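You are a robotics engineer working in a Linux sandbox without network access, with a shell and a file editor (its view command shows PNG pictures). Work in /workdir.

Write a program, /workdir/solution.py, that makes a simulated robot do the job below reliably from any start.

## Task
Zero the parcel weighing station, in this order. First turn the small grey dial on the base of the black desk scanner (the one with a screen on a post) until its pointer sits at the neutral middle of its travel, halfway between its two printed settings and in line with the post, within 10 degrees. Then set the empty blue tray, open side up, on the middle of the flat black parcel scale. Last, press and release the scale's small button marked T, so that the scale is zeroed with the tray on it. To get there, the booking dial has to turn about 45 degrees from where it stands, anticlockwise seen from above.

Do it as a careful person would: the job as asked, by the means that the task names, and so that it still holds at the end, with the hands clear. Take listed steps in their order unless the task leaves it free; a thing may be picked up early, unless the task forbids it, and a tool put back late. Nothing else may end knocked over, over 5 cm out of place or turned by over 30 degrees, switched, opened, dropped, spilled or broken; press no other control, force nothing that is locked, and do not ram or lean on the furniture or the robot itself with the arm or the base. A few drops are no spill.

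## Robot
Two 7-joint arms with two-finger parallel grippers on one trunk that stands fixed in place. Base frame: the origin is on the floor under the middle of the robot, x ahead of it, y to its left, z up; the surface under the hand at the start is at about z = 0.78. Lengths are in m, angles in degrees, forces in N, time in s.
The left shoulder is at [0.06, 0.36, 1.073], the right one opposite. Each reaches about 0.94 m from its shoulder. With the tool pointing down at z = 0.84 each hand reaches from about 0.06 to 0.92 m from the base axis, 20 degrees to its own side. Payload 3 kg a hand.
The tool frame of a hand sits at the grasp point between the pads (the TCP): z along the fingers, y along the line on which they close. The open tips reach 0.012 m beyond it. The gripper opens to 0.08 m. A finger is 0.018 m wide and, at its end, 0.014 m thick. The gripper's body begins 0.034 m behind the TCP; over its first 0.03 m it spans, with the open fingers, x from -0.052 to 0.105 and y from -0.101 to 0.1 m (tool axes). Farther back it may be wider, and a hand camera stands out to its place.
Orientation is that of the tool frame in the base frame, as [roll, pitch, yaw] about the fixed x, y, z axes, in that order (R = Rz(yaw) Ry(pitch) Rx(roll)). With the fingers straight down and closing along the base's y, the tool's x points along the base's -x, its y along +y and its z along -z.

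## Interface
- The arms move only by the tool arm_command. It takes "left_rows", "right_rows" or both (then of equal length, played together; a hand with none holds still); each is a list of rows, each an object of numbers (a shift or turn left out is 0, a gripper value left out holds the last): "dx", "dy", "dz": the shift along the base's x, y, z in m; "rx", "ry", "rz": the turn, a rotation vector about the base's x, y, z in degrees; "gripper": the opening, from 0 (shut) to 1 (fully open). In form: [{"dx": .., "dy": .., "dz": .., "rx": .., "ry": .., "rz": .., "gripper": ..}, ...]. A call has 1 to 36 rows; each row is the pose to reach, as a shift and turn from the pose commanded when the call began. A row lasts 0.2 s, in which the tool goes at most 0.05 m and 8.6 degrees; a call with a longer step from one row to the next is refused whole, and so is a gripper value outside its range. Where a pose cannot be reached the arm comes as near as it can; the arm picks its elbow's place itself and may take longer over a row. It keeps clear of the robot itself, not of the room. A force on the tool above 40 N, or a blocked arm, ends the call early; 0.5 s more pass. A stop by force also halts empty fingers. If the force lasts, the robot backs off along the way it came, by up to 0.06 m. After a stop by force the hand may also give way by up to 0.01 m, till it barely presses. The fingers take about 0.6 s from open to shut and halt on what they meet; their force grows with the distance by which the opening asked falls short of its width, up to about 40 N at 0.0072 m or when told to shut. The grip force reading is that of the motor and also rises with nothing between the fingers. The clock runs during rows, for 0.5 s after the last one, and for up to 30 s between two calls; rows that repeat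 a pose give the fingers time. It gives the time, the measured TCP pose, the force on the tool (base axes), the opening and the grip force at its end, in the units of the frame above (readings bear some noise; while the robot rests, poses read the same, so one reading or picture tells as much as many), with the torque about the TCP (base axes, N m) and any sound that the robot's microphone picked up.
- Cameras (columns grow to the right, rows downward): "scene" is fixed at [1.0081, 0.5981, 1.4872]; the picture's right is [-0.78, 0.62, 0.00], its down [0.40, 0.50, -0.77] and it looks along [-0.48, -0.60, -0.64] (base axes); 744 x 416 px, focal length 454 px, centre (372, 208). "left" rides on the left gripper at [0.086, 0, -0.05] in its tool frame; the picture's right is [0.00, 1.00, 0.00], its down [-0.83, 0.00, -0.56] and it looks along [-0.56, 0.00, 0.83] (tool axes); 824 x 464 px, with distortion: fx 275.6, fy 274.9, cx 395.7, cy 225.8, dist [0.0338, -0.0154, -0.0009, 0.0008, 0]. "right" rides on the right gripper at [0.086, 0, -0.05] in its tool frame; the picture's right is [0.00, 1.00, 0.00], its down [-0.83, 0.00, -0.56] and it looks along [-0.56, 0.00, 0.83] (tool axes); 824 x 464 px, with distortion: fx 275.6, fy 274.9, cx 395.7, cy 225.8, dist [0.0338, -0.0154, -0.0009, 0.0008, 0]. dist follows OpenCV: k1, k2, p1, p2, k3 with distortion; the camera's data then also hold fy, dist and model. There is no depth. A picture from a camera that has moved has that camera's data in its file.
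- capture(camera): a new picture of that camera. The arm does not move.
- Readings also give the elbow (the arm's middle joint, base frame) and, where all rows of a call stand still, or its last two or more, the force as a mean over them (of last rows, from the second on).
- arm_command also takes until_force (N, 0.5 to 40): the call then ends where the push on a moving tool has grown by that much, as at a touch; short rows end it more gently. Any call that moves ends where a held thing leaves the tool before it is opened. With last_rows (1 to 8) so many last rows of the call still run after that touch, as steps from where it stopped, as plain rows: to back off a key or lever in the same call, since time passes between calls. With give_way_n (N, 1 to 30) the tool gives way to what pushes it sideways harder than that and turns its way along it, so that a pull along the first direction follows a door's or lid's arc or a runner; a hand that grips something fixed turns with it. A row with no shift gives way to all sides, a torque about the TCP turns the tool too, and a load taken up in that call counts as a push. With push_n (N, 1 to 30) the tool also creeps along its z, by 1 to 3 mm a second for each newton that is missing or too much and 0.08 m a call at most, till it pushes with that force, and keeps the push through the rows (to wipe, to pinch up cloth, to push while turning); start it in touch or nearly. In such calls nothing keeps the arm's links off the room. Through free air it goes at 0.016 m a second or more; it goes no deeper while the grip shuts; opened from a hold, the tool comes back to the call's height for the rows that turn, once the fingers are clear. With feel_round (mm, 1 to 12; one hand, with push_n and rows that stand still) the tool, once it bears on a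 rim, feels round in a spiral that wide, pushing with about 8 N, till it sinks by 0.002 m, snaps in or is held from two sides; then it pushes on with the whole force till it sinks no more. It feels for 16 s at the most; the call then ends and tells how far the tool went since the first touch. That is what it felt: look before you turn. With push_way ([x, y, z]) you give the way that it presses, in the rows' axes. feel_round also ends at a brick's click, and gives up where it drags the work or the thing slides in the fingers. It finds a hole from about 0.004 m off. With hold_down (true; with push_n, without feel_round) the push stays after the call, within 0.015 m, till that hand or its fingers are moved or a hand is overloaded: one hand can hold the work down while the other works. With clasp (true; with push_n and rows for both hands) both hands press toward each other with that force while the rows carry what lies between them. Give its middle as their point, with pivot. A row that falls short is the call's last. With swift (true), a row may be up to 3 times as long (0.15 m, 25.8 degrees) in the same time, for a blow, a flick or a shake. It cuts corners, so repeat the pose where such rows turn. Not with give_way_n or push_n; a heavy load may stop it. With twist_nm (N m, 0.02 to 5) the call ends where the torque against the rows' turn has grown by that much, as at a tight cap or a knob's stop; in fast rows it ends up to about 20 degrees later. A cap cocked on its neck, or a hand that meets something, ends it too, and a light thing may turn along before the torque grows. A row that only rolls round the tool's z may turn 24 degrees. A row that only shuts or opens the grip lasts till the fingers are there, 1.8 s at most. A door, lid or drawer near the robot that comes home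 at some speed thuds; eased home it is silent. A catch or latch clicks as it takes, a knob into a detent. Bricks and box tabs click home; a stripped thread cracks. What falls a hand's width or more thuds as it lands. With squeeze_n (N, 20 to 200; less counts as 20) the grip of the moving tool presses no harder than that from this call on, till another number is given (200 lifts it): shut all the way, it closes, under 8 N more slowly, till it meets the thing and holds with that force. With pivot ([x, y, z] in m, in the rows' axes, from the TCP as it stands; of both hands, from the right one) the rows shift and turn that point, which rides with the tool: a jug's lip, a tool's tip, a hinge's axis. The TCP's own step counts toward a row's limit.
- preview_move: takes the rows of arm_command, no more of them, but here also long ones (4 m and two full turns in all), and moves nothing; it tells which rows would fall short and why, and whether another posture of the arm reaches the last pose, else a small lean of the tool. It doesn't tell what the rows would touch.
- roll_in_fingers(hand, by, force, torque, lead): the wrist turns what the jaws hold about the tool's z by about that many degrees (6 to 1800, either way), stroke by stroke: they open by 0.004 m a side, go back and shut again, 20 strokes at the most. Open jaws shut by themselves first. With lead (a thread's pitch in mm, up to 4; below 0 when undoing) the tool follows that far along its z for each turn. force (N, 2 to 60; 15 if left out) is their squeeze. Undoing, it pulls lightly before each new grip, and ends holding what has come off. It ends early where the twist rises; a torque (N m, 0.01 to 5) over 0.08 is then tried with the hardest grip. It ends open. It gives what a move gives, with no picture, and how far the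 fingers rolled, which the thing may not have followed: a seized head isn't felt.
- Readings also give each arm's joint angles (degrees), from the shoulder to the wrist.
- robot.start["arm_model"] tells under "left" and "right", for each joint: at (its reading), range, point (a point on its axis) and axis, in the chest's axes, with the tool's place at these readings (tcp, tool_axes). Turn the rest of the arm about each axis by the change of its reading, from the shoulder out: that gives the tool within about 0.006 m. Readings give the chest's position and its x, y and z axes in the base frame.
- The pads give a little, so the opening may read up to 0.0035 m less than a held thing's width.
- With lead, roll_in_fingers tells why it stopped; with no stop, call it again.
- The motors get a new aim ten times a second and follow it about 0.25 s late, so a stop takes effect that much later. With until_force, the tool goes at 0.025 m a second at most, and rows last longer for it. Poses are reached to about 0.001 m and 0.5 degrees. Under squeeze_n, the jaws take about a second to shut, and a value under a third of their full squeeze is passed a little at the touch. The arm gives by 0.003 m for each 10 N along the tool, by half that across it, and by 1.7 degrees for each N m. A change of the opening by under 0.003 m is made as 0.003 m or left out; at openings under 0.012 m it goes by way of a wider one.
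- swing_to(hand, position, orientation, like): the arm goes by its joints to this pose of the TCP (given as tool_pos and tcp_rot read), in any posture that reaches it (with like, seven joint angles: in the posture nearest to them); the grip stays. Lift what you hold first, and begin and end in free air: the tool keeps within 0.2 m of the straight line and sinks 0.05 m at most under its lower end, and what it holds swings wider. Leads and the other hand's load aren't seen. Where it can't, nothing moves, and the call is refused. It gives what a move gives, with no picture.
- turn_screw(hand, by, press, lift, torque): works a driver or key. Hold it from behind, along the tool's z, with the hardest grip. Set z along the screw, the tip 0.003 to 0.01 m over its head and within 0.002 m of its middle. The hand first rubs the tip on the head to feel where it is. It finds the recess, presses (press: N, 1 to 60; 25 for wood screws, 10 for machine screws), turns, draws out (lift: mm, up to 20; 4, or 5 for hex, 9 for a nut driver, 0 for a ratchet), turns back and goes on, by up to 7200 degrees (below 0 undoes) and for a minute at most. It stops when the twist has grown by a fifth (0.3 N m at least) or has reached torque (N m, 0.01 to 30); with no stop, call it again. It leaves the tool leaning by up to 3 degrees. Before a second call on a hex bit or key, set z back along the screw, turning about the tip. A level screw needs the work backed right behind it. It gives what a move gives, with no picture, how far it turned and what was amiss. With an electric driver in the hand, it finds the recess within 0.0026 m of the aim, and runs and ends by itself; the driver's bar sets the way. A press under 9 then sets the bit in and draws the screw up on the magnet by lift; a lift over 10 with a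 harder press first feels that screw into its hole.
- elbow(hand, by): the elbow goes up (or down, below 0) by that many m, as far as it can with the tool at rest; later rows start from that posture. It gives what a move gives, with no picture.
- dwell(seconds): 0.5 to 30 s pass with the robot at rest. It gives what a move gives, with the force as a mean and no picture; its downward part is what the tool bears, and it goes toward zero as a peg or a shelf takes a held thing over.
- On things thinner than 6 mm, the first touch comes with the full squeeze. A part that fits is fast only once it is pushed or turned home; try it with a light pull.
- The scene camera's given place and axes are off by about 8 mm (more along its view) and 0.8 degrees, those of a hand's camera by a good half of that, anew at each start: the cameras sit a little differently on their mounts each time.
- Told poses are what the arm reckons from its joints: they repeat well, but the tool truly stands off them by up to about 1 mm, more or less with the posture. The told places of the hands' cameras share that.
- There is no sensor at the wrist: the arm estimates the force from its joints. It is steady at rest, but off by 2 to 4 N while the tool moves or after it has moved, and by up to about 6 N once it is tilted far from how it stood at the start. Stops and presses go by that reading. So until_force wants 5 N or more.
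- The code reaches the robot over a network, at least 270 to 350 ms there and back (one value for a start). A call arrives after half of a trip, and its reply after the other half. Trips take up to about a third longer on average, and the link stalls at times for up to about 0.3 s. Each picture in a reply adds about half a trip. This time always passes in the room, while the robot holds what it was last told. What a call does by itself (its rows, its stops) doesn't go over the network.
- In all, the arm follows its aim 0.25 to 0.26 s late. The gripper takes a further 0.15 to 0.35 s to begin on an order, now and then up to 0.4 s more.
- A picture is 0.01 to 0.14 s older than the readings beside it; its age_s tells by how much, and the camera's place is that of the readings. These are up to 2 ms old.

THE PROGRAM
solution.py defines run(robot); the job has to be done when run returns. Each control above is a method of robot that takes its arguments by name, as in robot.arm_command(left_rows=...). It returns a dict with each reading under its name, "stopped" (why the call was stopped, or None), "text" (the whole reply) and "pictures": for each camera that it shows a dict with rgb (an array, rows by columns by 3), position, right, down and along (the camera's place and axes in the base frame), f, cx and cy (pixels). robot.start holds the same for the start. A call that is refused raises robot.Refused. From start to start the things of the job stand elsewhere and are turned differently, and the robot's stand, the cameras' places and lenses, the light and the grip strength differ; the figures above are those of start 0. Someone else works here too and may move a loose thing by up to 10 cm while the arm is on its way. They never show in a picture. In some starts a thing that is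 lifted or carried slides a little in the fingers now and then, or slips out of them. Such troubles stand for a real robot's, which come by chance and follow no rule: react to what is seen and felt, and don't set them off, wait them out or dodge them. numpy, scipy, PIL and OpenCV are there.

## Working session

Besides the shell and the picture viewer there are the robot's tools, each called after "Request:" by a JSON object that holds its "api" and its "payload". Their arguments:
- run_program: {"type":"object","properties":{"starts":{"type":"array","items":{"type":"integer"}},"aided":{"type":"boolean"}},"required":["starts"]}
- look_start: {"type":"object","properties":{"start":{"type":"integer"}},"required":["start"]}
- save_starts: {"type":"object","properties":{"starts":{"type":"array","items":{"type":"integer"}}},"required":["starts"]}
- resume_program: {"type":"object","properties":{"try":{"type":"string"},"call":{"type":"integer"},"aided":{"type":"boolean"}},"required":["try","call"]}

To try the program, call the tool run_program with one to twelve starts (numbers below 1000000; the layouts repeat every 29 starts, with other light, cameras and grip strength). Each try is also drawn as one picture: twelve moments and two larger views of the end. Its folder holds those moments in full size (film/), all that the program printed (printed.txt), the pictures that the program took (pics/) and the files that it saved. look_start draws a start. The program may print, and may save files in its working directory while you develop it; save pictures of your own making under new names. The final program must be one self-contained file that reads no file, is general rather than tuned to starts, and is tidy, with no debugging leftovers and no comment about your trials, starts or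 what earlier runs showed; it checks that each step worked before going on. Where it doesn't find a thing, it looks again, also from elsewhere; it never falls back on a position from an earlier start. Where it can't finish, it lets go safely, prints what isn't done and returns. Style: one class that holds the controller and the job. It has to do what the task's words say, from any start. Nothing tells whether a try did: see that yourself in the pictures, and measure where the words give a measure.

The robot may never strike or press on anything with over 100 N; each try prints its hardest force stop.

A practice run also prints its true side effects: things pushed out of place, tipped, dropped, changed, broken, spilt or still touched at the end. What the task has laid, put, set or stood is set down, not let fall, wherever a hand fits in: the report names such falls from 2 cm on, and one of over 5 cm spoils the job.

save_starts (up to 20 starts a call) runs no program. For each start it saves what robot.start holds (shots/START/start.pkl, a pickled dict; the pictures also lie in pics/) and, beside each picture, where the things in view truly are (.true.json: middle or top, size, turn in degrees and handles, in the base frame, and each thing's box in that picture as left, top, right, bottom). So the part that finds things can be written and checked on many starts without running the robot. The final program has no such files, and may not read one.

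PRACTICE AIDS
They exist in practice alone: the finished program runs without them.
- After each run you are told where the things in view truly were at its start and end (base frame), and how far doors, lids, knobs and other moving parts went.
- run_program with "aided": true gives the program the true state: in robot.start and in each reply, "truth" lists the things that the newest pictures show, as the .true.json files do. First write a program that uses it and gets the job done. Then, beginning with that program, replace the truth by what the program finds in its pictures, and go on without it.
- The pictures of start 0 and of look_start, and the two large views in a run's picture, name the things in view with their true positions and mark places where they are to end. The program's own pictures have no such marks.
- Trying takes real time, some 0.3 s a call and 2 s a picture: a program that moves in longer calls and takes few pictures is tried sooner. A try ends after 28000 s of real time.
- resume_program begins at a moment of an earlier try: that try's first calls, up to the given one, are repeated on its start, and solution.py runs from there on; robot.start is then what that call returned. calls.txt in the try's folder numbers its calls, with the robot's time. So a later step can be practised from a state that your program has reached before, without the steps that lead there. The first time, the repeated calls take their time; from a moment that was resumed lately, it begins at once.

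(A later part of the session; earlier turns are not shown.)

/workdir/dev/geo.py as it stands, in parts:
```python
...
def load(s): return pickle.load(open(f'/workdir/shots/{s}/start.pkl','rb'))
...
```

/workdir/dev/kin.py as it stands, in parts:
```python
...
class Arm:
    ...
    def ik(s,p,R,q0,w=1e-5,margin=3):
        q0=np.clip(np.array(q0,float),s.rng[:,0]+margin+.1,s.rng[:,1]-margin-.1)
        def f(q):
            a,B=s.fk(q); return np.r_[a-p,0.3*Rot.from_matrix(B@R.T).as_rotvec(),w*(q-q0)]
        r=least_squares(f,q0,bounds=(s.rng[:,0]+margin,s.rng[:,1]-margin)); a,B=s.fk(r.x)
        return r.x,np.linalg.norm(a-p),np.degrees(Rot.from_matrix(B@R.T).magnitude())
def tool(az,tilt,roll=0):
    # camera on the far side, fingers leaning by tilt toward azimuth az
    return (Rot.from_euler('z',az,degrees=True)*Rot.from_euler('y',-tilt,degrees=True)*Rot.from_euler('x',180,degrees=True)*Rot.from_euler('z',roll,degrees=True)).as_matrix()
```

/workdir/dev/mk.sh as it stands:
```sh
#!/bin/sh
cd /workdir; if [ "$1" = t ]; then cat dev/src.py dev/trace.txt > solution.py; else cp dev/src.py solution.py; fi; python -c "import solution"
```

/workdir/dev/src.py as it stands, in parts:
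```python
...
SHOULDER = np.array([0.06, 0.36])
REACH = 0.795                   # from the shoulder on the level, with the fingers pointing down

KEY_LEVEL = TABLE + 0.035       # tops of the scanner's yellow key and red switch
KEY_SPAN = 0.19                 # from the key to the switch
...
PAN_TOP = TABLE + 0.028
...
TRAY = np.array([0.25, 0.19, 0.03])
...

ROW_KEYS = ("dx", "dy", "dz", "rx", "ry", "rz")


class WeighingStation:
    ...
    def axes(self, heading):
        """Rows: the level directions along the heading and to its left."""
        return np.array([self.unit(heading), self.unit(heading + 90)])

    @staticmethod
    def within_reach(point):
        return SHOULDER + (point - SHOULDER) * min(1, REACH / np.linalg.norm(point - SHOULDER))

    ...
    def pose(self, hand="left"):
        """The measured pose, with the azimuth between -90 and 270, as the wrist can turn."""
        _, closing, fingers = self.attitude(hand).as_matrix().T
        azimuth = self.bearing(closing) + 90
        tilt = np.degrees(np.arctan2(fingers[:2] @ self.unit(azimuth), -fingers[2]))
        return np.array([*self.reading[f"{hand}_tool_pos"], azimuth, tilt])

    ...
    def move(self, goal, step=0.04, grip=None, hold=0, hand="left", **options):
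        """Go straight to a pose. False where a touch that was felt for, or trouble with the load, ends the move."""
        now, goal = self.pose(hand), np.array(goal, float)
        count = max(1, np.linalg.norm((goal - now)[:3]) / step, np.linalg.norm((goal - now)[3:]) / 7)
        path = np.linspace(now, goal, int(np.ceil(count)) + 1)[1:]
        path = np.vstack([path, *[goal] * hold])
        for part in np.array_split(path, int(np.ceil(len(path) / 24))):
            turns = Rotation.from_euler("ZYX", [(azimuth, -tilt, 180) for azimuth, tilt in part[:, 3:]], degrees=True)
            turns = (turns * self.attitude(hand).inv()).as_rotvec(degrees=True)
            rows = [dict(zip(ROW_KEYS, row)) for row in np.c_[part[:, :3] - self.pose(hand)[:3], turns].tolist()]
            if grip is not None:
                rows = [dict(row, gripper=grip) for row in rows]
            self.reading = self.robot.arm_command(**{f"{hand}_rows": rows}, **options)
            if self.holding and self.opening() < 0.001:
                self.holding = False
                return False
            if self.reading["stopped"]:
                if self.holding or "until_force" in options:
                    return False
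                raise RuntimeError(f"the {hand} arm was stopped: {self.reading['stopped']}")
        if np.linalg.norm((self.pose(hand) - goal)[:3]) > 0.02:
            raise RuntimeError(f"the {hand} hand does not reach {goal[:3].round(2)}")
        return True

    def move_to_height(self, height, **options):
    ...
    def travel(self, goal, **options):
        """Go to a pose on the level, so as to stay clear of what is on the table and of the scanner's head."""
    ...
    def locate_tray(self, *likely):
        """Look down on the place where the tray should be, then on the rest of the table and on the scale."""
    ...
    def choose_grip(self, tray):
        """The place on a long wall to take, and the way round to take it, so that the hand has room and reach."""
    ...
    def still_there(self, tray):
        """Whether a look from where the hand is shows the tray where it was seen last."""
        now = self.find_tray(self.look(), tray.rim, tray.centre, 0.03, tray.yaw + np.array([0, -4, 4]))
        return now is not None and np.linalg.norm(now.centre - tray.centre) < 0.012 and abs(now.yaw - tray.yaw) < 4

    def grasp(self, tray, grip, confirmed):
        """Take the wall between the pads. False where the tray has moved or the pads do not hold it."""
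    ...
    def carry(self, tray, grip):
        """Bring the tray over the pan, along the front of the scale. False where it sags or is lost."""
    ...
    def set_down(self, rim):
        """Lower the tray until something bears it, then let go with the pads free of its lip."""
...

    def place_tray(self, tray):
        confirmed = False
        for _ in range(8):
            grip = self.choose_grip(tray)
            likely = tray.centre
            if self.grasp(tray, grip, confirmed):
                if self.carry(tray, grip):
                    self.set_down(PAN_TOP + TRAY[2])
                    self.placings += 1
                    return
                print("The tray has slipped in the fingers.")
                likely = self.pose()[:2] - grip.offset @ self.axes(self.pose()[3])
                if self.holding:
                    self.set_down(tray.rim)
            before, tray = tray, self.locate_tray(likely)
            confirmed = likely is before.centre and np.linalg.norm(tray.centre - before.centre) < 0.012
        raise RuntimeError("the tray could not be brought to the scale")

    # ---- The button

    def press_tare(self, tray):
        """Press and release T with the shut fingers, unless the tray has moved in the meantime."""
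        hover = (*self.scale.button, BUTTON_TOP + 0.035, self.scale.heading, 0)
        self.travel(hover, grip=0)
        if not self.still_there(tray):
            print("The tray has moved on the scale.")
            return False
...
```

```bash
cd /workdir/dev; python - <<'E'
import pickle,numpy as np
from kin import *
st=pickle.load(open('../shots/0/start.pkl','rb')); A=Arm(st,'left')
def ok(p,az,tilt):
    b=np.degrees(np.arctan2(p[1]-0.36,p[0]-0.06)); best=9
    for e in (60,110):
        q,er,r=A.ik(np.array(p),tool(az,tilt),np.array([-b,40,0,e,0,65,az-180-b],float)); best=min(best,er+r/100)
    return best<0.003
for z,tilt in ((1.10,24),(0.93,24),(1.07,24),(1.10,16)):
    print(z,tilt,[(x,next((round(float(y),2) for y in np.arange(-0.36,0.3,0.01) if ok((x,y,z),90,tilt)),None)) for x in (0.30,0.34,0.38,0.42,0.46,0.5,0.55)])
print([ok((x,y,z),90,24) for x,y in ((0.48,0.25),(0.34,0.25),(0.4,0.2),(0.34,0.1)) for z in (0.93,1.1)])
E
sed -n '/def locate_tray/,/raise Runtime/p' src.py; tail -n 7 ../runs/013_start27/trace.txt | cut -c1-190
```

```text
1.1 24 [(0.3, -0.27), (0.34, -0.26), (0.38, -0.24), (0.42, -0.22), (0.46, -0.2), (0.5, -0.17), (0.55, -0.14)]
0.93 24 [(0.3, -0.31), (0.34, -0.3), (0.38, -0.28), (0.42, -0.26), (0.46, -0.24), (0.5, -0.22), (0.55, -0.18)]
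1.07 24 [(0.3, -0.28), (0.34, -0.27), (0.38, -0.25), (0.42, -0.23), (0.46, -0.21), (0.5, -0.18), (0.55, -0.15)]
1.1 16 [(0.3, -0.3), (0.34, -0.29), (0.38, -0.27), (0.42, -0.25), (0.46, -0.23), (0.5, -0.2), (0.55, -0.17)]
[np.True_, np.True_, np.True_, np.True_, np.True_, np.True_, np.True_, np.True_]
    def locate_tray(self, *likely):
        """Look down on the place where the tray should be, then on the rest of the table and on the scale."""
        for place in (*likely, (0.38, -0.2), self.scale.pan, (0.48, -0.05), (0.34, -0.24), (0.4, 0.2)):
            if self.on_scale(place):
                tray = self.inspect_scale()
            else:
                self.travel((*np.clip(place, (0.34, -0.24), (0.48, 0.25)), 1.10, 90, 24), grip=1)
                view = self.look()
                tray = self.find_tray(view, TABLE + TRAY[2], view.origin[:2], 0.3)
                if tray and self.on_scale(tray.centre):
                    tray = self.inspect_scale() or tray
            if tray:
                return tray
        raise RuntimeError("the tray was not found")
40 capture [([0.348, -0.245, 0.795], 169.0, 0, [0.78, 0.81])]
41 74.2 [0.3993, -0.3523, 0.9289] [179.8, -0.1, 168.5] F [0.3, 2.1, -0.5] T [-0.17, -0.11, -0.04] w 0.0479 q [66, 58, -3, 50, 2, 73, 52] None [] [([0.348, -0.245, 0.795], 169.0, 0, [0.78, 0.
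42 77.5 [0.4172, -0.2399, 0.9311] [-179.9, -23.9, 90.1] F [1.7, 0.2, 0.6] T [0.02, 0.02, 0.02] w 0.0799 q [61, 52, 2, 57, -12, 92, -25] None [] [([0.348, -0.245, 0.795], 169.0, 0, [0.78, 0.8
43 79.2 [0.4164, -0.2397, 1.0607] [-179.8, -23.7, 90.1] F [0.3, 0.1, 0.3] T [0.08, 0.02, -0.19] w 0.0799 q [64, 58, -2, 28, -10, 115, -30] None [] [([0.348, -0.245, 0.795], 169.0, 0, [0.78, 
44 81.3 [0.416, -0.2392, 1.0603] [-179.8, -23.9, 89.6] F [1.5, 0.4, 0.2] T [0.01, 0.04, -0.11] w 0.0479 q [65, 56, -6, 32, -7, 113, -31] None [] [([0.348, -0.245, 0.795], 169.0, 0, [0.78, 0.
45 82.7 [0.4159, -0.2387, 1.0004] [179.7, -24.1, 89.9] F [1.0, -0.1, -0.1] T [0.01, -0.06, -0.06] w 0.0479 q [65, 50, -5, 51, -8, 100, -29] None [] [([0.348, -0.245, 0.795], 169.0, 0, [0.78,
46 86.4 [0.4994, 0.2997, 0.9996] [-179.9, 0.1, 89.8] F [0.1, 2.2, 1.7] T [-0.22, -0.16, 0.02] w 0.0479 q [38, -14, -30, 144, -9, 49, -75] None [] [([0.348, -0.245, 0.795], 169.0, 0, [0.78, 0
```

```bash
cd /workdir; python - <<'E'
s=open('dev/src.py').read()
def rep(a,b):
    global s
    assert s.count(a)==1,(s.count(a),a)
    s=s.replace(a,b)
def between(a,b,new):
    global s
    i=s.index(a); j=s.index(b,i)
    s=s[:i]+new+s[j:]
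rep('''    def within_reach(point):
        return SHOULDER + (point - SHOULDER) * min(1, REACH / np''','''    def within_reach(point, reach=REACH):
        return SHOULDER + (point - SHOULDER) * min(1, reach / np''')
rep('''REACH = 0.795                   # from the shoulder on the level, with the fingers pointing down
''','''REACH = 0.795                   # from the shoulder on the level, with the fingers pointing down
VIEW_REACH = 0.66               # the same with the camera looking down from high up
''')
rep('''                self.travel((*np.clip(place, (0.34, -0.24), (0.48, 0.25)), 1.10, 90, 24), grip=1)
''','''                x, y = self.within_reach(np.clip(place, (0.34, -0.24), (0.48, 0.25)), VIEW_REACH)
                self.travel((x, y, 1.10, 90, 24), grip=1)
''')
rep('''        if np.linalg.norm((self.pose(hand) - goal)[:3]) > 0.02:
            raise RuntimeError(f"the {hand} hand does not reach {goal[:3].round(2)}")
        return True
''','''        return np.linalg.norm((self.pose(hand) - goal)[:3]) < 0.02
''')
rep('''"""Go straight to a pose. False where a touch that was felt for, or trouble with the load, ends the move."""''',
    '''"""Go straight to a pose. False where a touch, trouble with the load or the arm's reach ends the move."""''')
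between('    def place_tray','    # ---- The button','''    def place_tray(self, tray):
        """Take the tray and set it on the pan. After any mishap, find it again and start afresh."""
        confirmed = False
        for _ in range(8):
            grip = self.choose_grip(tray)
            if not self.grasp(tray, grip, confirmed):
                before, tray = tray, self.locate_tray(tray.centre)
                confirmed = np.linalg.norm(tray.centre - before.centre) < TRAY_UNMOVED
            elif self.carry(tray, grip):
                self.set_down(PAN_TOP + TRAY[2])
                self.placings += 1
                return
            else:
                print("The tray has slipped in the fingers.")
                x, y, _, azimuth, _ = self.pose()
                if self.holding:
                    self.set_down(tray.rim)
                tray, confirmed = self.locate_tray((x, y) - grip.offset @ self.axes(azimuth)), False
        raise RuntimeError("the tray could not be brought to the scale")

''')
rep('''        return now is not None and np.linalg.norm(now.centre - tray.centre) < 0.012 and abs(now.yaw - tray.yaw) < 4''',
'''        return (now is not None and np.linalg.norm(now.centre - tray.centre) < TRAY_UNMOVED
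                and abs(now.yaw - tray.yaw) < 4)''')
rep('''
ROW_KEYS =''','''TRAY_UNMOVED = 0.012            # two looks at a tray that has stayed in place agree this well

ROW_KEYS =''')
open('dev/src.py','w').write(s)
E
sh dev/mk.sh; awk 'length>120' solution.py; python -m pyflakes solution.py 2>&1 | head -3; sed -n '/# ---- The button/,$p' solution.py
```

```text
python3.13: No module named pyflakes
    # ---- The button

    def press_tare(self, tray):
        """Press and release T with the shut fingers, unless the tray has moved in the meantime."""
        hover = (*self.scale.button, BUTTON_TOP + 0.035, self.scale.heading, 0)
        self.travel(hover, grip=0)
        if not self.still_there(tray):
            print("The tray has moved on the scale.")
            return False
        touched = not self.move((*self.scale.button, BUTTON_TOP + 0.004, self.scale.heading, 0),
                                step=0.004, hold=2, until_force=7)
        self.move(hover, step=0.015)
        return touched

    # ---- The job

    def zero_with_tray(self):
        """After every action look at the scale afresh; T is pressed last, with the tray on the middle."""
        pressed = False
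        for _ in range(12):
            tray = self.inspect_scale()
            placed = tray is not None and self.centred(tray)
            zeroed = placed and pressed and self.scale.zero
            self.done.update({"the tray on the scale": placed, "the scale zeroed": zeroed})
            if zeroed:
                offset = 1000 * np.linalg.norm(tray.centre - self.scale.pan)
                print(f"The tray is {offset:.0f} mm from the middle of the scale, and the display reads 0 g.")
                return
            if placed:
                pressed = self.press_tare(tray)
            else:
                pressed = False
                if tray is None:
                    self.survey_table()
                self.place_tray(tray or self.locate_tray())
        raise RuntimeError("the scale does not read zero with the tray on its middle")

    def let_go(self):
        """Put down what is held and take the hand away."""
        if self.holding:
            self.set_down(TABLE + TRAY[2])
        self.set_grip(0.6)
        self.travel((0.50, 0.30, 1.0, self.pose()[3], 0))

    def run(self):
        try:
            self.centre_dial(self.prepare())
            self.zero_with_tray()
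        except (RuntimeError, self.robot.Refused) as trouble:
            missing = ", ".join(step for step, done in self.done.items() if not done)
            print(f"Not done: {missing} ({trouble}).")
            try:
                self.let_go()
            except (RuntimeError, self.robot.Refused) as trouble:
                print(f"The hand could not be taken away ({trouble}).")


def run(robot):
    WeighingStation(robot).run()
```

```bash
cd /workdir; sed -i 's/hover = (\*self.scale.button, BUTTON_TOP + 0.035,/hover = (*self.scale.button, BUTTON_TOP + 0.045,/' dev/src.py; sh dev/mk.sh; grep -n "hover = " solution.py; md5sum solution.py
```

```text
564:        hover = (*self.scale.button, BUTTON_TOP + 0.045, self.scale.heading, 0)
ce6668360277584e22be720b333c4884  solution.py
```

Request:
{"api": "run_program", "payload": {"starts": [114,115,116,117,118,119,120,121,122,123,124,125]}}

```text
start 114: the program ran to its end; ended at 118 s after 62 calls; force stops 0; side effects: none; picture: runs/014_start114/film.png
truly, at the start (base frame, m): booking dial middle [0.915, 0.18, 0.819], turned to 45.0 degrees (shut -45.0, open 45.0); weighing tray middle [0.417, -0.267, 0.795], turned 169.0 degrees; parcel scale pan top [0.688, 0.18, 0.808], turned -90.0 degrees; parcel scale tare button middle [0.555, 0.099, 0.809], slid to -0.0 (shut 0.0, open 0.002); print key middle [0.848, -0.1, 0.858], slid to -0.0 (shut 0.0, open 0.003); ink pad middle [0.643, -0.16, 0.787], turned -90.0 degrees; ink pad lid middle [0.716, -0.16, 0.784], turned to 178.0 degrees (shut 0.0, open 178.0); rubber stamp middle [0.67, -0.03, 0.819], turned -90.0 degrees; printer lid latch middle [0.883, -0.105, 0.864], slid to -0.0 (shut 0.0, open 0.006); scanner trigger middle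 [0.909, -0.25, 0.885], slid to -0.0 (shut 0.0, open 0.004); printer power switch middle [0.847, -0.02, 0.859], turned to -12.0 degrees (shut -12.0, open 12.0); hand scanner middle [0.911, -0.25, 0.866], turned -90.0 degrees; delivery card middle [0.53, -0.06, 0.78], turned -90.0 degrees; label printer middle [0.896, -0.06, 0.82], turned -90.0 degrees; printer lid middle [0.951, -0.06, 0.868], turned to 0.0 degrees (shut 0.0, open 105.0); label roll middle [0.94, -0.06, 0.828], turned 0.0 degrees
truly, at the end (base frame, m): booking dial middle [0.915, 0.18, 0.819], turned to 1.8 degrees (shut -45.0, open 45.0); weighing tray middle [0.686, 0.182, 0.823], turned 90.0 degrees; parcel scale pan top [0.688, 0.18, 0.808], turned -90.0 degrees; parcel scale tare button middle [0.555, 0.099, 0.809], slid to -0.0 (shut 0.0, open 0.002); parcel scale middle [0.67, 0.18, 0.794], turned -90.0 degrees; rubber stamp middle [0.67, -0.03, 0.819], turned -90.0 degrees; delivery card middle [0.53, -0.06, 0.78], turned -90.0 degrees; stained parcel middle [0.34, 0.0, 0.832], turned -90.0 degrees; mailing bag middle [0.565, 0.441, 0.793], turned -164.0 degrees; printer power switch middle [0.847, -0.02, 0.859], turned to -12.0 degrees (shut -12.0, open 12.0); desk scanner middle [0.839, 0.18, 1.032], turned -90.0 degrees; ink pad middle [0.643, -0.16, 0.787], turned -90.0 degrees; clear key middle [0.925, 0.085, 0.813], slid to -0.0 (shut 0.0, open 0.003); print key middle [0.848, -0.1, 0.858], slid to -0.0 (shut 0.0, open 0.003); ink pad lid middle [0.716, -0.16, 0.784], turned to 178.0 degrees (shut 0.0, open 178.0); scanner power switch middle [0.925, 0.275, 0.814], turned to -12.0 degrees (shut -12.0, open 12.0)
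truly, parts that move: booking dial turns from -45 (shut) to 45 (open) degrees: 45 at the start, 1.8 to 45 on the way, 1.8 at the end; parcel scale tare button slides from 0 (shut) to 2 (open) mm: -0 at the start, -0 to 1.5 on the way, -0 at the end; print key slides from 0 (shut) to 3 (open) mm: -0 at the start, -0 to -0 on the way, -0 at the end; ink pad lid turns from 0 (shut) to 178 (open) degrees: 178 at the start, 178 to 178 on the way, 178 at the end; printer lid latch slides from 0 (shut) to 6 (open) mm: -0 at the start, -0 to -0 on the way, -0 at the end; scanner trigger slides from 0 (shut) to 4 (open) mm: -0 at the start, -0 to -0 on the way, -0 at the end; printer power switch turns from -12 (shut) to 12 (open) degrees: -12 at the start, -12 to -12 on the way, -12 at the end; printer lid turns from 0 (shut) to 105 (open) degrees: 0 at the start, 0 to 0 on the way, 0 at the end
The dial's pointer is -2.3 degrees from its middle.
The tray is 3 mm from the middle of the scale, and the display reads 0 g.

start 115: the program ran to its end; ended at 115 s after 62 calls; force stops 0; side effects: none; picture: runs/014_start115/film.png
truly, at the start (base frame, m): booking dial middle [0.915, 0.18, 0.819], turned to 45.0 degrees (shut -45.0, open 45.0); weighing tray middle [0.279, -0.199, 0.795], turned 90.0 degrees; parcel scale pan top [0.688, 0.18, 0.808], turned -90.0 degrees; parcel scale tare button middle [0.555, 0.099, 0.809], slid to -0.0 (shut 0.0, open 0.002); parcel scale middle [0.67, 0.18, 0.794], turned -90.0 degrees; rubber stamp middle [0.67, -0.03, 0.819], turned -90.0 degrees; ink pad middle [0.644, -0.16, 0.787], turned -90.0 degrees; mailing bag middle [0.565, 0.441, 0.793], turned -164.0 degrees; print key middle [0.848, -0.1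, 0.858], slid to -0.0 (shut 0.0, open 0.003); delivery card middle [0.53, -0.06, 0.78], turned -90.0 degrees; ink pad lid middle [0.716, -0.16, 0.784], turned to 178.0 degrees (shut 0.0, open 178.0); printer power switch middle [0.847, -0.02, 0.859], turned to -12.0 degrees (shut -12.0, open 12.0); printer lid latch middle [0.883, -0.105, 0.864], slid to -0.0 (shut 0.0, open 0.006); stained parcel middle [0.34, 0.0, 0.832], turned -90.0 degrees; scanner trigger middle [0.909, -0.25, 0.885], slid to -0.0 (shut 0.0, open 0.004); hand scanner middle [0.912, -0.25, 0.866], turned -90.0 degrees
truly, at the end (base frame, m): booking dial middle [0.915, 0.18, 0.819], turned to 1.4 degrees (shut -45.0, open 45.0); weighing tray middle [0.689, 0.183, 0.823], turned 91.0 degrees; parcel scale pan top [0.688, 0.18, 0.808], turned -90.0 degrees; parcel scale tare button middle [0.555, 0.099, 0.809], slid to -0.0 (shut 0.0, open 0.002); parcel scale middle [0.67, 0.18, 0.794], turned -90.0 degrees; rubber stamp middle [0.67, -0.03, 0.819], turned -90.0 degrees; delivery card middle [0.53, -0.06, 0.78], turned -90.0 degrees; stained parcel middle [0.34, 0.0, 0.832], turned -90.0 degrees; mailing bag middle [0.565, 0.441, 0.793], turned -164.0 degrees; printer power switch middle [0.847, -0.02, 0.859], turned to -12.0 degrees (shut -12.0, open 12.0); desk scanner middle [0.839, 0.18, 1.032], turned -90.0 degrees; ink pad middle [0.644, -0.16, 0.787], turned -90.0 degrees; clear key middle [0.925, 0.085, 0.813], slid to -0.0 (shut 0.0, open 0.003); print key middle [0.848, -0.1, 0.858], slid to -0.0 (shut 0.0, open 0.003); scanner power switch middle [0.924, 0.275, 0.814], turned to -12.0 degrees (shut -12.0, open 12.0); ink pad lid middle [0.716, -0.16, 0.784], turned to 178.0 degrees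 (shut 0.0, open 178.0)
truly, parts that move: booking dial turns from -45 (shut) to 45 (open) degrees: 45 at the start, 1.4 to 45 on the way, 1.4 at the end; parcel scale tare button slides from 0 (shut) to 2 (open) mm: -0 at the start, -0 to 1.5 on the way, -0 at the end; print key slides from 0 (shut) to 3 (open) mm: -0 at the start, -0 to -0 on the way, -0 at the end; ink pad lid turns from 0 (shut) to 178 (open) degrees: 178 at the start, 178 to 178 on the way, 178 at the end; printer power switch turns from -12 (shut) to 12 (open) degrees: -12 at the start, -12 to -12 on the way, -12 at the end; printer lid latch slides from 0 (shut) to 6 (open) mm: -0 at the start, -0 to -0 on the way, -0 at the end; scanner trigger slides from 0 (shut) to 4 (open) mm: -0 at the start, -0 to -0 on the way, -0 at the end; scanner power switch turns from -12 (shut) to 12 (open) degrees: -12 at the start, -12 to -12 on the way, -12 at the end
The dial's pointer is -1.3 degrees from its middle.
The tray is 2 mm from the middle of the scale, and the display reads 0 g.

start 116: the program ran to its end; ended at 112 s after 62 calls; force stops 0; side effects: none; picture: runs/014_start116/film.png
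truly, at the start (base frame, m): booking dial middle [0.915, 0.18, 0.819], turned to 45.0 degrees (shut -45.0, open 45.0); weighing tray middle [0.372, -0.23, 0.795], turned -99.0 degrees; parcel scale pan top [0.688, 0.18, 0.808], turned -90.0 degrees; parcel scale tare button middle [0.555, 0.099, 0.809], slid to -0.0 (shut 0.0, open 0.002); delivery card middle [0.53, -0.06, 0.78], turned -90.0 degrees; rubber stamp middle [0.67, -0.03, 0.819], turned -90.0 degrees; ink pad middle [0.644, -0.16, 0.787], turned -90.0 degrees; ink pad lid middle [0.716, -0.16, 0.784], turned to 178.0 degrees (shut 0.0, open 178.0); stained parcel middle [0.34, 0.0, 0.832], turned -90.0 degrees; print key middle [0.848, -0.1, 0.858], slid to -0.0 (shut 0.0, open 0.003); printer power switch middle [0.847, -0.02, 0.859], turned to -12.0 degrees (shut -12.0, open 12.0); parcel scale middle [0.67, 0.18, 0.794], turned -90.0 degrees; printer lid latch middle [0.883, -0.105, 0.864], slid to -0.0 (shut 0.0, open 0.006); mailing bag middle [0.565, 0.441, 0.793], turned -164.0 degrees; scanner trigger middle [0.909, -0.25, 0.885], slid to -0.0 (shut 0.0, open 0.004); label printer middle [0.896, -0.06, 0.82], turned -90.0 degrees
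truly, at the end (base frame, m): booking dial middle [0.915, 0.18, 0.819], turned to 0.6 degrees (shut -45.0, open 45.0); weighing tray middle [0.688, 0.183, 0.823], turned -89.0 degrees; parcel scale pan top [0.688, 0.18, 0.808], turned -90.0 degrees; parcel scale tare button middle [0.555, 0.099, 0.809], slid to -0.0 (shut 0.0, open 0.002); parcel scale middle [0.67, 0.18, 0.794], turned -90.0 degrees; rubber stamp middle [0.67, -0.03, 0.819], turned -90.0 degrees; delivery card middle [0.53, -0.06, 0.78], turned -90.0 degrees; stained parcel middle [0.34, 0.0, 0.832], turned -90.0 degrees; mailing bag middle [0.565, 0.441, 0.793], turned -164.0 degrees; printer power switch middle [0.847, -0.02, 0.859], turned to -12.0 degrees (shut -12.0, open 12.0); desk scanner middle [0.839, 0.18, 1.032], turned -90.0 degrees; ink pad middle [0.644, -0.16, 0.787], turned -90.0 degrees; clear key middle [0.925, 0.085, 0.813], slid to -0.0 (shut 0.0, open 0.003); print key middle [0.848, -0.1, 0.858], slid to -0.0 (shut 0.0, open 0.003); ink pad lid middle [0.716, -0.16, 0.784], turned to 178.0 degrees (shut 0.0, open 178.0); label printer middle [0.896, -0.06, 0.82], turned -90.0 degrees
truly, parts that move: booking dial turns from -45 (shut) to 45 (open) degrees: 45 at the start, 0.5 to 45 on the way, 0.6 at the end; parcel scale tare button slides from 0 (shut) to 2 (open) mm: -0 at the start, -0 to 1.6 on the way, -0 at the end; ink pad lid turns from 0 (shut) to 178 (open) degrees: 178 at the start, 178 to 178 on the way, 178 at the end; print key slides from 0 (shut) to 3 (open) mm: -0 at the start, -0 to -0 on the way, -0 at the end; printer power switch turns from -12 (shut) to 12 (open) degrees: -12 at the start, -12 to -12 on the way, -12 at the end; printer lid latch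 slides from 0 (shut) to 6 (open) mm: -0 at the start, -0 to -0 on the way, -0 at the end; scanner trigger slides from 0 (shut) to 4 (open) mm: -0 at the start, -0 to -0 on the way, -0 at the end; scanner power switch turns from -12 (shut) to 12 (open) degrees: -12 at the start, -12 to -12 on the way, -12 at the end
The dial's pointer is -0.4 degrees from its middle.
The tray is 2 mm from the middle of the scale, and the display reads 0 g.

start 117: the program ran to its end; ended at 135 s after 70 calls; force stops 0; side effects: none; picture: runs/014_start117/film.png
truly, at the start (base frame, m): booking dial middle [0.965, 0.18, 0.819], turned to 45.0 degrees (shut -45.0, open 45.0); weighing tray middle [0.401, -0.248, 0.795], turned -100.0 degrees; parcel scale pan top [0.738, 0.18, 0.808], turned -90.0 degrees; parcel scale tare button middle [0.605, 0.099, 0.809], slid to -0.0 (shut 0.0, open 0.002); ink pad middle [0.693, -0.16, 0.787], turned -90.0 degrees; delivery card middle [0.58, -0.06, 0.78], turned -90.0 degrees; stained parcel middle [0.39, 0.0, 0.832], turned -90.0 degrees; rubber stamp middle [0.72, -0.03, 0.819], turned -90.0 degrees; ink pad lid middle [0.766, -0.16, 0.784], turned to 178.0 degrees (shut 0.0, open 178.0); mailing bag middle [0.615, 0.441, 0.793], turned -164.0 degrees; print key middle [0.898, -0.1, 0.858], slid to -0.0 (shut 0.0, open 0.003); parcel scale middle [0.72, 0.18, 0.794], turned -90.0 degrees
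truly, at the end (base frame, m): booking dial middle [0.965, 0.18, 0.819], turned to 1.2 degrees (shut -45.0, open 45.0); weighing tray middle [0.738, 0.184, 0.823], turned -89.0 degrees; parcel scale pan top [0.738, 0.18, 0.808], turned -90.0 degrees; parcel scale tare button middle [0.605, 0.099, 0.809], slid to -0.0 (shut 0.0, open 0.002); parcel scale middle [0.72, 0.18, 0.794], turned -90.0 degrees; rubber stamp middle [0.72, -0.03, 0.819], turned -90.0 degrees; delivery card middle [0.58, -0.06, 0.78], turned -90.0 degrees; stained parcel middle [0.39, 0.0, 0.832], turned -90.0 degrees; mailing bag middle [0.615, 0.441, 0.793], turned -164.0 degrees; printer power switch middle [0.897, -0.02, 0.859], turned to -12.0 degrees (shut -12.0, open 12.0); desk scanner middle [0.889, 0.18, 1.032], turned -90.0 degrees; ink pad middle [0.693, -0.16, 0.787], turned -90.0 degrees; clear key middle [0.975, 0.085, 0.813], slid to -0.0 (shut 0.0, open 0.003); print key middle [0.898, -0.1, 0.858], slid to -0.0 (shut 0.0, open 0.003); ink pad lid middle [0.766, -0.16, 0.784], turned to 178.0 degrees (shut 0.0, open 178.0); label printer middle [0.946, -0.06, 0.82], turned -90.0 degrees
truly, parts that move: booking dial turns from -45 (shut) to 45 (open) degrees: 45 at the start, 1.2 to 45 on the way, 1.2 at the end; parcel scale tare button slides from 0 (shut) to 2 (open) mm: -0 at the start, -0 to 1.6 on the way, -0 at the end; ink pad lid turns from 0 (shut) to 178 (open) degrees: 178 at the start, 178 to 178 on the way, 178 at the end; print key slides from 0 (shut) to 3 (open) mm: -0 at the start, -0 to -0 on the way, -0 at the end; printer power switch turns from -12 (shut) to 12 (open) degrees: -12 at the start, -12 to -12 on the way, -12 at the end; scanner power switch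 turns from -12 (shut) to 12 (open) degrees: -12 at the start, -12 to -12 on the way, -12 at the end; clear key slides from 0 (shut) to 3 (open) mm: -0 at the start, -0 to -0 on the way, -0 at the end; printer lid latch slides from 0 (shut) to 6 (open) mm: -0 at the start, -0 to -0 on the way, -0 at the end
The dial's pointer is -1.9 degrees from its middle.
The tray has moved.
The tray is 3 mm from the middle of the scale, and the display reads 0 g.

start 118: the program ran to its end; ended at 119 s after 62 calls; force stops 0; side effects: none; picture: runs/014_start118/film.png
truly, at the start (base frame, m): booking dial middle [0.965, 0.23, 0.819], turned to 45.0 degrees (shut -45.0, open 45.0); weighing tray middle [0.365, -0.17, 0.795], turned -175.0 degrees; parcel scale pan top [0.738, 0.23, 0.808], turned -90.0 degrees; parcel scale tare button middle [0.605, 0.149, 0.809], slid to -0.0 (shut 0.0, open 0.002); mailing bag middle [0.615, 0.491, 0.793], turned -164.0 degrees; parcel scale middle [0.72, 0.23, 0.794], turned -90.0 degrees; ink pad middle [0.693, -0.11, 0.787], turned -90.0 degrees; delivery card middle [0.58, -0.01, 0.78], turned -90.0 degrees; ink pad lid middle [0.766, -0.11, 0.784], turned to 178.0 degrees (shut 0.0, open 178.0); rubber stamp middle [0.72, 0.02, 0.819], turned -90.0 degrees; stained parcel middle [0.39, 0.05, 0.832], turned -90.0 degrees
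truly, at the end (base frame, m): booking dial middle [0.965, 0.23, 0.819], turned to 0.5 degrees (shut -45.0, open 45.0); weighing tray middle [0.745, 0.229, 0.823], turned 90.0 degrees; parcel scale pan top [0.738, 0.23, 0.808], turned -90.0 degrees; parcel scale tare button middle [0.605, 0.149, 0.809], slid to -0.0 (shut 0.0, open 0.002); parcel scale middle [0.72, 0.23, 0.794], turned -90.0 degrees; rubber stamp middle [0.72, 0.02, 0.819], turned -90.0 degrees; delivery card middle [0.58, -0.01, 0.78], turned -90.0 degrees; stained parcel middle [0.39, 0.05, 0.832], turned -90.0 degrees; mailing bag middle [0.615, 0.491, 0.793], turned -164.0 degrees; printer power switch middle [0.897, 0.03, 0.859], turned to -12.0 degrees (shut -12.0, open 12.0); desk scanner middle [0.889, 0.23, 1.032], turned -90.0 degrees; ink pad middle [0.693, -0.11, 0.787], turned -90.0 degrees; clear key middle [0.975, 0.135, 0.813], slid to -0.0 (shut 0.0, open 0.003); print key middle [0.898, -0.05, 0.858], slid to -0.0 (shut 0.0, open 0.003); scanner power switch middle [0.975, 0.325, 0.814], turned to -12.0 degrees (shut -12.0, open 12.0); ink pad lid middle [0.766, -0.11, 0.784], turned to 178.0 degrees (shut 0.0, open 178.0)
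truly, parts that move: booking dial turns from -45 (shut) to 45 (open) degrees: 45 at the start, -1.1 to 45 on the way, 0.5 at the end; parcel scale tare button slides from 0 (shut) to 2 (open) mm: -0 at the start, -0 to 1.7 on the way, -0 at the end; ink pad lid turns from 0 (shut) to 178 (open) degrees: 178 at the start, 178 to 178 on the way, 178 at the end; printer power switch turns from -12 (shut) to 12 (open) degrees: -12 at the start, -12 to -12 on the way, -12 at the end; print key slides from 0 (shut) to 3 (open) mm: -0 at the start, -0 to -0 on the way, -0 at the end; clear key slides from 0 (shut) to 3 (open) mm: -0 at the start, -0 to -0 on the way, -0 at the end; scanner power switch turns from -12 (shut) to 12 (open) degrees: -12 at the start, -12 to -12 on the way, -12 at the end; printer lid latch slides from 0 (shut) to 6 (open) mm: -0 at the start, -0 to -0 on the way, -0 at the end
The dial's pointer is -0.2 degrees from its middle.
The tray is 5 mm from the middle of the scale, and the display reads 0 g.

start 119: the program ran to its end; ended at 117 s after 62 calls; force stops 0; side effects: none; picture: runs/014_start119/film.png
truly, at the start (base frame, m): booking dial middle [0.915, 0.23, 0.819], turned to 45.0 degrees (shut -45.0, open 45.0); weighing tray middle [0.316, -0.133, 0.795], turned 164.0 degrees; parcel scale pan top [0.688, 0.23, 0.808], turned -90.0 degrees; parcel scale tare button middle [0.555, 0.149, 0.809], slid to -0.0 (shut 0.0, open 0.002); ink pad middle [0.643, -0.11, 0.787], turned -90.0 degrees; print key middle [0.848, -0.05, 0.858], slid to -0.0 (shut 0.0, open 0.003); rubber stamp middle [0.67, 0.02, 0.819], turned -90.0 degrees; ink pad lid middle [0.716, -0.11, 0.784], turned to 178.0 degrees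 (shut 0.0, open 178.0); printer lid latch middle [0.883, -0.055, 0.864], slid to -0.0 (shut 0.0, open 0.006); printer power switch middle [0.847, 0.03, 0.859], turned to -12.0 degrees (shut -12.0, open 12.0); scanner trigger middle [0.909, -0.2, 0.885], slid to -0.0 (shut 0.0, open 0.004); mailing bag middle [0.565, 0.491, 0.793], turned -164.0 degrees; hand scanner middle [0.911, -0.2, 0.866], turned -90.0 degrees; delivery card middle [0.53, -0.01, 0.78], turned -90.0 degrees; parcel scale middle [0.67, 0.23, 0.794], turned -90.0 degrees; label printer middle [0.896, -0.01, 0.82], turned -90.0 degrees
truly, at the end (base frame, m): booking dial middle [0.915, 0.23, 0.819], turned to -0.9 degrees (shut -45.0, open 45.0); weighing tray middle [0.69, 0.23, 0.823], turned 90.0 degrees; parcel scale pan top [0.688, 0.23, 0.808], turned -90.0 degrees; parcel scale tare button middle [0.555, 0.149, 0.809], slid to -0.0 (shut 0.0, open 0.002); parcel scale middle [0.67, 0.23, 0.794], turned -90.0 degrees; rubber stamp middle [0.67, 0.02, 0.819], turned -90.0 degrees; delivery card middle [0.53, -0.01, 0.78], turned -90.0 degrees; stained parcel middle [0.34, 0.05, 0.832], turned -90.0 degrees; mailing bag middle [0.565, 0.491, 0.793], turned -164.0 degrees; printer power switch middle [0.847, 0.03, 0.859], turned to -12.0 degrees (shut -12.0, open 12.0); desk scanner middle [0.839, 0.23, 1.032], turned -90.0 degrees; ink pad middle [0.643, -0.11, 0.787], turned -90.0 degrees; clear key middle [0.925, 0.135, 0.813], slid to -0.0 (shut 0.0, open 0.003); scanner power switch middle [0.925, 0.325, 0.814], turned to -12.0 degrees (shut -12.0, open 12.0); ink pad lid middle [0.716, -0.11, 0.784], turned to 178.0 degrees (shut 0.0, open 178.0); label printer middle [0.896, -0.01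, 0.82], turned -90.0 degrees
truly, parts that move: booking dial turns from -45 (shut) to 45 (open) degrees: 45 at the start, -2 to 45 on the way, -0.9 at the end; parcel scale tare button slides from 0 (shut) to 2 (open) mm: -0 at the start, -0 to 1.7 on the way, -0 at the end; print key slides from 0 (shut) to 3 (open) mm: -0 at the start, -0 to -0 on the way, -0 at the end; ink pad lid turns from 0 (shut) to 178 (open) degrees: 178 at the start, 178 to 178 on the way, 178 at the end; printer lid latch slides from 0 (shut) to 6 (open) mm: -0 at the start, -0 to -0 on the way, -0 at the end; printer power switch turns from -12 (shut) to 12 (open) degrees: -12 at the start, -12 to -12 on the way, -12 at the end; scanner trigger slides from 0 (shut) to 4 (open) mm: -0 at the start, -0 to -0 on the way, -0 at the end; clear key slides from 0 (shut) to 3 (open) mm: -0 at the start, -0 to -0 on the way, -0 at the end
The dial's pointer is 0.8 degrees from its middle.
The tray is 0 mm from the middle of the scale, and the display reads 0 g.

start 120: the program ran to its end; ended at 116 s after 62 calls; force stops 0; side effects: none; picture: runs/014_start120/film.png
truly, at the start (base frame, m): booking dial middle [0.915, 0.23, 0.819], turned to 45.0 degrees (shut -45.0, open 45.0); weighing tray middle [0.287, -0.166, 0.795], turned -53.0 degrees; parcel scale pan top [0.688, 0.23, 0.808], turned -90.0 degrees; parcel scale tare button middle [0.555, 0.149, 0.809], slid to -0.0 (shut 0.0, open 0.002); ink pad middle [0.644, -0.11, 0.787], turned -90.0 degrees; delivery card middle [0.53, -0.01, 0.78], turned -90.0 degrees; parcel scale middle [0.67, 0.23, 0.794], turned -90.0 degrees; mailing bag middle [0.565, 0.491, 0.793], turned -164.0 degrees; rubber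 stamp middle [0.67, 0.02, 0.819], turned -90.0 degrees; ink pad lid middle [0.716, -0.11, 0.784], turned to 178.0 degrees (shut 0.0, open 178.0); stained parcel middle [0.34, 0.05, 0.832], turned -90.0 degrees; print key middle [0.848, -0.05, 0.858], slid to -0.0 (shut 0.0, open 0.003); desk scanner middle [0.839, 0.23, 1.032], turned -90.0 degrees; printer power switch middle [0.847, 0.03, 0.859], turned to -12.0 degrees (shut -12.0, open 12.0); printer lid latch middle [0.883, -0.055, 0.864], slid to -0.0 (shut 0.0, open 0.006); scanner trigger middle [0.909, -0.2, 0.885], slid to -0.0 (shut 0.0, open 0.004)
truly, at the end (base frame, m): booking dial middle [0.915, 0.23, 0.819], turned to 1.2 degrees (shut -45.0, open 45.0); weighing tray middle [0.687, 0.23, 0.823], turned -90.0 degrees; parcel scale pan top [0.688, 0.23, 0.808], turned -90.0 degrees; parcel scale tare button middle [0.555, 0.149, 0.809], slid to -0.0 (shut 0.0, open 0.002); parcel scale middle [0.67, 0.23, 0.794], turned -90.0 degrees; rubber stamp middle [0.67, 0.02, 0.819], turned -90.0 degrees; delivery card middle [0.53, -0.01, 0.78], turned -90.0 degrees; stained parcel middle [0.34, 0.05, 0.832], turned -90.0 degrees; mailing bag middle [0.565, 0.491, 0.793], turned -164.0 degrees; printer power switch middle [0.847, 0.03, 0.859], turned to -12.0 degrees (shut -12.0, open 12.0); desk scanner middle [0.839, 0.23, 1.032], turned -90.0 degrees; ink pad middle [0.644, -0.11, 0.787], turned -90.0 degrees; clear key middle [0.925, 0.135, 0.813], slid to -0.0 (shut 0.0, open 0.003); print key middle [0.848, -0.05, 0.858], slid to -0.0 (shut 0.0, open 0.003); ink pad lid middle [0.716, -0.11, 0.784], turned to 178.0 degrees (shut 0.0, open 178.0); scanner power switch middle [0.924, 0.325, 0.814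], turned to -12.0 degrees (shut -12.0, open 12.0)
truly, parts that move: booking dial turns from -45 (shut) to 45 (open) degrees: 45 at the start, 1.2 to 45 on the way, 1.2 at the end; parcel scale tare button slides from 0 (shut) to 2 (open) mm: -0 at the start, -0 to 1.6 on the way, -0 at the end; ink pad lid turns from 0 (shut) to 178 (open) degrees: 178 at the start, 178 to 178 on the way, 178 at the end; print key slides from 0 (shut) to 3 (open) mm: -0 at the start, -0 to -0 on the way, -0 at the end; printer power switch turns from -12 (shut) to 12 (open) degrees: -12 at the start, -12 to -12 on the way, -12 at the end; printer lid latch slides from 0 (shut) to 6 (open) mm: -0 at the start, -0 to -0 on the way, -0 at the end; scanner trigger slides from 0 (shut) to 4 (open) mm: -0 at the start, -0 to -0 on the way, -0 at the end; clear key slides from 0 (shut) to 3 (open) mm: -0 at the start, -0 to -0 on the way, -0 at the end
The dial's pointer is -1.6 degrees from its middle.
The tray is 2 mm from the middle of the scale, and the display reads 0 g.

start 121: the program ran to its end; ended at 119 s after 62 calls; force stops 0; side effects: none; picture: runs/014_start121/film.png
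truly, at the start (base frame, m): booking dial middle [0.915, 0.18, 0.819], turned to 45.0 degrees (shut -45.0, open 45.0); weighing tray middle [0.351, -0.216, 0.795], turned 11.0 degrees; parcel scale pan top [0.688, 0.18, 0.808], turned -90.0 degrees; parcel scale tare button middle [0.555, 0.099, 0.809], slid to -0.0 (shut 0.0, open 0.002); ink pad middle [0.643, -0.16, 0.787], turned -90.0 degrees; parcel scale middle [0.67, 0.18, 0.794], turned -90.0 degrees; ink pad lid middle [0.716, -0.16, 0.784], turned to 178.0 degrees (shut 0.0, open 178.0); stained parcel middle [0.34, 0.0, 0.832], turned -90.0 degrees; rubber stamp middle [0.67, -0.03, 0.819], turned -90.0 degrees; mailing bag middle [0.565, 0.441, 0.793], turned -164.0 degrees; print key middle [0.848, -0.1, 0.858], slid to -0.0 (shut 0.0, open 0.003); delivery card middle [0.53, -0.06, 0.78], turned -90.0 degrees; scanner trigger middle [0.909, -0.25, 0.885], slid to -0.0 (shut 0.0, open 0.004); printer lid latch middle [0.883, -0.105, 0.864], slid to -0.0 (shut 0.0, open 0.006); hand scanner middle [0.911, -0.25, 0.866], turned -90.0 degrees; printer power switch middle [0.847, -0.02, 0.859], turned to -12.0 degrees (shut -12.0, open 12.0)
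truly, at the end (base frame, m): booking dial middle [0.915, 0.18, 0.819], turned to 2.0 degrees (shut -45.0, open 45.0); weighing tray middle [0.688, 0.181, 0.823], turned -90.0 degrees; parcel scale pan top [0.688, 0.18, 0.808], turned -90.0 degrees; parcel scale tare button middle [0.555, 0.099, 0.809], slid to -0.0 (shut 0.0, open 0.002); parcel scale middle [0.67, 0.18, 0.794], turned -90.0 degrees; rubber stamp middle [0.67, -0.03, 0.819], turned -90.0 degrees; delivery card middle [0.53, -0.06, 0.78], turned -90.0 degrees; stained parcel middle [0.34, 0.0, 0.832], turned -90.0 degrees; mailing bag middle [0.565, 0.441, 0.793], turned -164.0 degrees; printer power switch middle [0.847, -0.02, 0.859], turned to -12.0 degrees (shut -12.0, open 12.0); desk scanner middle [0.839, 0.18, 1.032], turned -90.0 degrees; ink pad middle [0.643, -0.16, 0.787], turned -90.0 degrees; clear key middle [0.925, 0.085, 0.813], slid to -0.0 (shut 0.0, open 0.003); print key middle [0.848, -0.1, 0.858], slid to -0.0 (shut 0.0, open 0.003); ink pad lid middle [0.716, -0.16, 0.784], turned to 178.0 degrees (shut 0.0, open 178.0); scanner power switch middle [0.925, 0.275, 0.814], turned to -12.0 degrees (shut -12.0, open 12.0)
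truly, parts that move: booking dial turns from -45 (shut) to 45 (open) degrees: 45 at the start, 2 to 45 on the way, 2 at the end; parcel scale tare button slides from 0 (shut) to 2 (open) mm: -0 at the start, -0 to 1.6 on the way, -0 at the end; ink pad lid turns from 0 (shut) to 178 (open) degrees: 178 at the start, 178 to 178 on the way, 178 at the end; print key slides from 0 (shut) to 3 (open) mm: -0 at the start, -0 to -0 on the way, -0 at the end; scanner trigger slides from 0 (shut) to 4 (open) mm: -0 at the start, -0 to -0 on the way, -0 at the end; printer lid latch slides from 0 (shut) to 6 (open) mm: -0 at the start, -0 to -0 on the way, -0 at the end; printer power switch turns from -12 (shut) to 12 (open) degrees: -12 at the start, -12 to -12 on the way, -12 at the end; scanner power switch turns from -12 (shut) to 12 (open) degrees: -12 at the start, -12 to -12 on the way, -12 at the end
The dial's pointer is -2.3 degrees from its middle.
The tray is 1 mm from the middle of the scale, and the display reads 0 g.

start 122: the program ran to its end; ended at 140 s after 70 calls; force stops 0; side effects: none; picture: runs/014_start122/film.png
truly, at the start (base frame, m): booking dial middle [0.915, 0.18, 0.819], turned to 45.0 degrees (shut -45.0, open 45.0); weighing tray middle [0.321, -0.264, 0.795], turned 4.0 degrees; parcel scale pan top [0.688, 0.18, 0.808], turned -90.0 degrees; parcel scale tare button middle [0.555, 0.099, 0.809], slid to -0.0 (shut 0.0, open 0.002); mailing bag middle [0.565, 0.441, 0.793], turned -164.0 degrees; parcel scale middle [0.67, 0.18, 0.794], turned -90.0 degrees; ink pad middle [0.643, -0.16, 0.787], turned -90.0 degrees; delivery card middle [0.53, -0.06, 0.78], turned -90.0 degrees; rubber stamp middle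 [0.67, -0.03, 0.819], turned -90.0 degrees; ink pad lid middle [0.716, -0.16, 0.784], turned to 178.0 degrees (shut 0.0, open 178.0); desk scanner middle [0.839, 0.18, 1.032], turned -90.0 degrees; print key middle [0.848, -0.1, 0.858], slid to -0.0 (shut 0.0, open 0.003); mailing bag middle [0.829, 0.432, 0.796], turned -104.0 degrees; stained parcel middle [0.34, 0.0, 0.832], turned -90.0 degrees; printer lid latch middle [0.883, -0.105, 0.864], slid to -0.0 (shut 0.0, open 0.006); printer power switch middle [0.847, -0.02, 0.859], turned to -12.0 degrees (shut -12.0, open 12.0)
truly, at the end (base frame, m): booking dial middle [0.915, 0.18, 0.819], turned to -1.6 degrees (shut -45.0, open 45.0); weighing tray middle [0.688, 0.178, 0.823], turned -90.0 degrees; parcel scale pan top [0.688, 0.18, 0.808], turned -90.0 degrees; parcel scale tare button middle [0.555, 0.099, 0.809], slid to -0.0 (shut 0.0, open 0.002); parcel scale middle [0.67, 0.18, 0.794], turned -90.0 degrees; rubber stamp middle [0.67, -0.03, 0.819], turned -90.0 degrees; delivery card middle [0.53, -0.06, 0.78], turned -90.0 degrees; stained parcel middle [0.34, 0.0, 0.832], turned -90.0 degrees; mailing bag middle [0.565, 0.441, 0.793], turned -164.0 degrees; printer power switch middle [0.847, -0.02, 0.859], turned to -12.0 degrees (shut -12.0, open 12.0); desk scanner middle [0.839, 0.18, 1.032], turned -90.0 degrees; ink pad middle [0.643, -0.16, 0.787], turned -90.0 degrees; clear key middle [0.925, 0.085, 0.813], slid to -0.0 (shut 0.0, open 0.003); print key middle [0.848, -0.1, 0.858], slid to -0.0 (shut 0.0, open 0.003); ink pad lid middle [0.716, -0.16, 0.784], turned to 178.0 degrees (shut 0.0, open 178.0); scanner power switch middle [0.925, 0.275, 0.814], turned to -12.0 degrees (shut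 -12.0, open 12.0)
truly, parts that move: booking dial turns from -45 (shut) to 45 (open) degrees: 45 at the start, -1.6 to 45 on the way, -1.6 at the end; parcel scale tare button slides from 0 (shut) to 2 (open) mm: -0 at the start, -0 to 1.5 on the way, -0 at the end; ink pad lid turns from 0 (shut) to 178 (open) degrees: 178 at the start, 178 to 178 on the way, 178 at the end; print key slides from 0 (shut) to 3 (open) mm: -0 at the start, -0 to -0 on the way, -0 at the end; printer lid latch slides from 0 (shut) to 6 (open) mm: -0 at the start, -0 to -0 on the way, -0 at the end; printer power switch turns from -12 (shut) to 12 (open) degrees: -12 at the start, -12 to -12 on the way, -12 at the end; scanner power switch turns from -12 (shut) to 12 (open) degrees: -12 at the start, -12 to -12 on the way, -12 at the end; clear key slides from 0 (shut) to 3 (open) mm: -0 at the start, -0 to -0 on the way, -0 at the end
The dial's pointer is 1.8 degrees from its middle.
The tray has moved.
The tray is 3 mm from the middle of the scale, and the display reads 0 g.

start 123: the program ran to its end; ended at 114 s after 62 calls; force stops 0; side effects: none; picture: runs/014_start123/film.png
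truly, at the start (base frame, m): booking dial middle [0.915, 0.23, 0.819], turned to 45.0 degrees (shut -45.0, open 45.0); weighing tray middle [0.39, -0.184, 0.795], turned 1.0 degrees; parcel scale pan top [0.688, 0.23, 0.808], turned -90.0 degrees; parcel scale tare button middle [0.555, 0.149, 0.809], slid to -0.0 (shut 0.0, open 0.002); ink pad middle [0.643, -0.11, 0.787], turned -90.0 degrees; scanner trigger middle [0.909, -0.2, 0.885], slid to -0.0 (shut 0.0, open 0.004); ink pad lid middle [0.716, -0.11, 0.784], turned to 178.0 degrees (shut 0.0, open 178.0); print key middle [0.848, -0.05, 0.858], slid to -0.0 (shut 0.0, open 0.003); hand scanner middle [0.911, -0.2, 0.866], turned -90.0 degrees; printer lid latch middle [0.883, -0.055, 0.864], slid to -0.0 (shut 0.0, open 0.006); rubber stamp middle [0.67, 0.02, 0.819], turned -90.0 degrees; printer power switch middle [0.847, 0.03, 0.859], turned to -12.0 degrees (shut -12.0, open 12.0); delivery card middle [0.53, -0.01, 0.78], turned -90.0 degrees; parcel scale middle [0.67, 0.23, 0.794], turned -90.0 degrees; mailing bag middle [0.565, 0.491, 0.793], turned -164.0 degrees; label printer middle [0.896, -0.01, 0.82], turned -90.0 degrees
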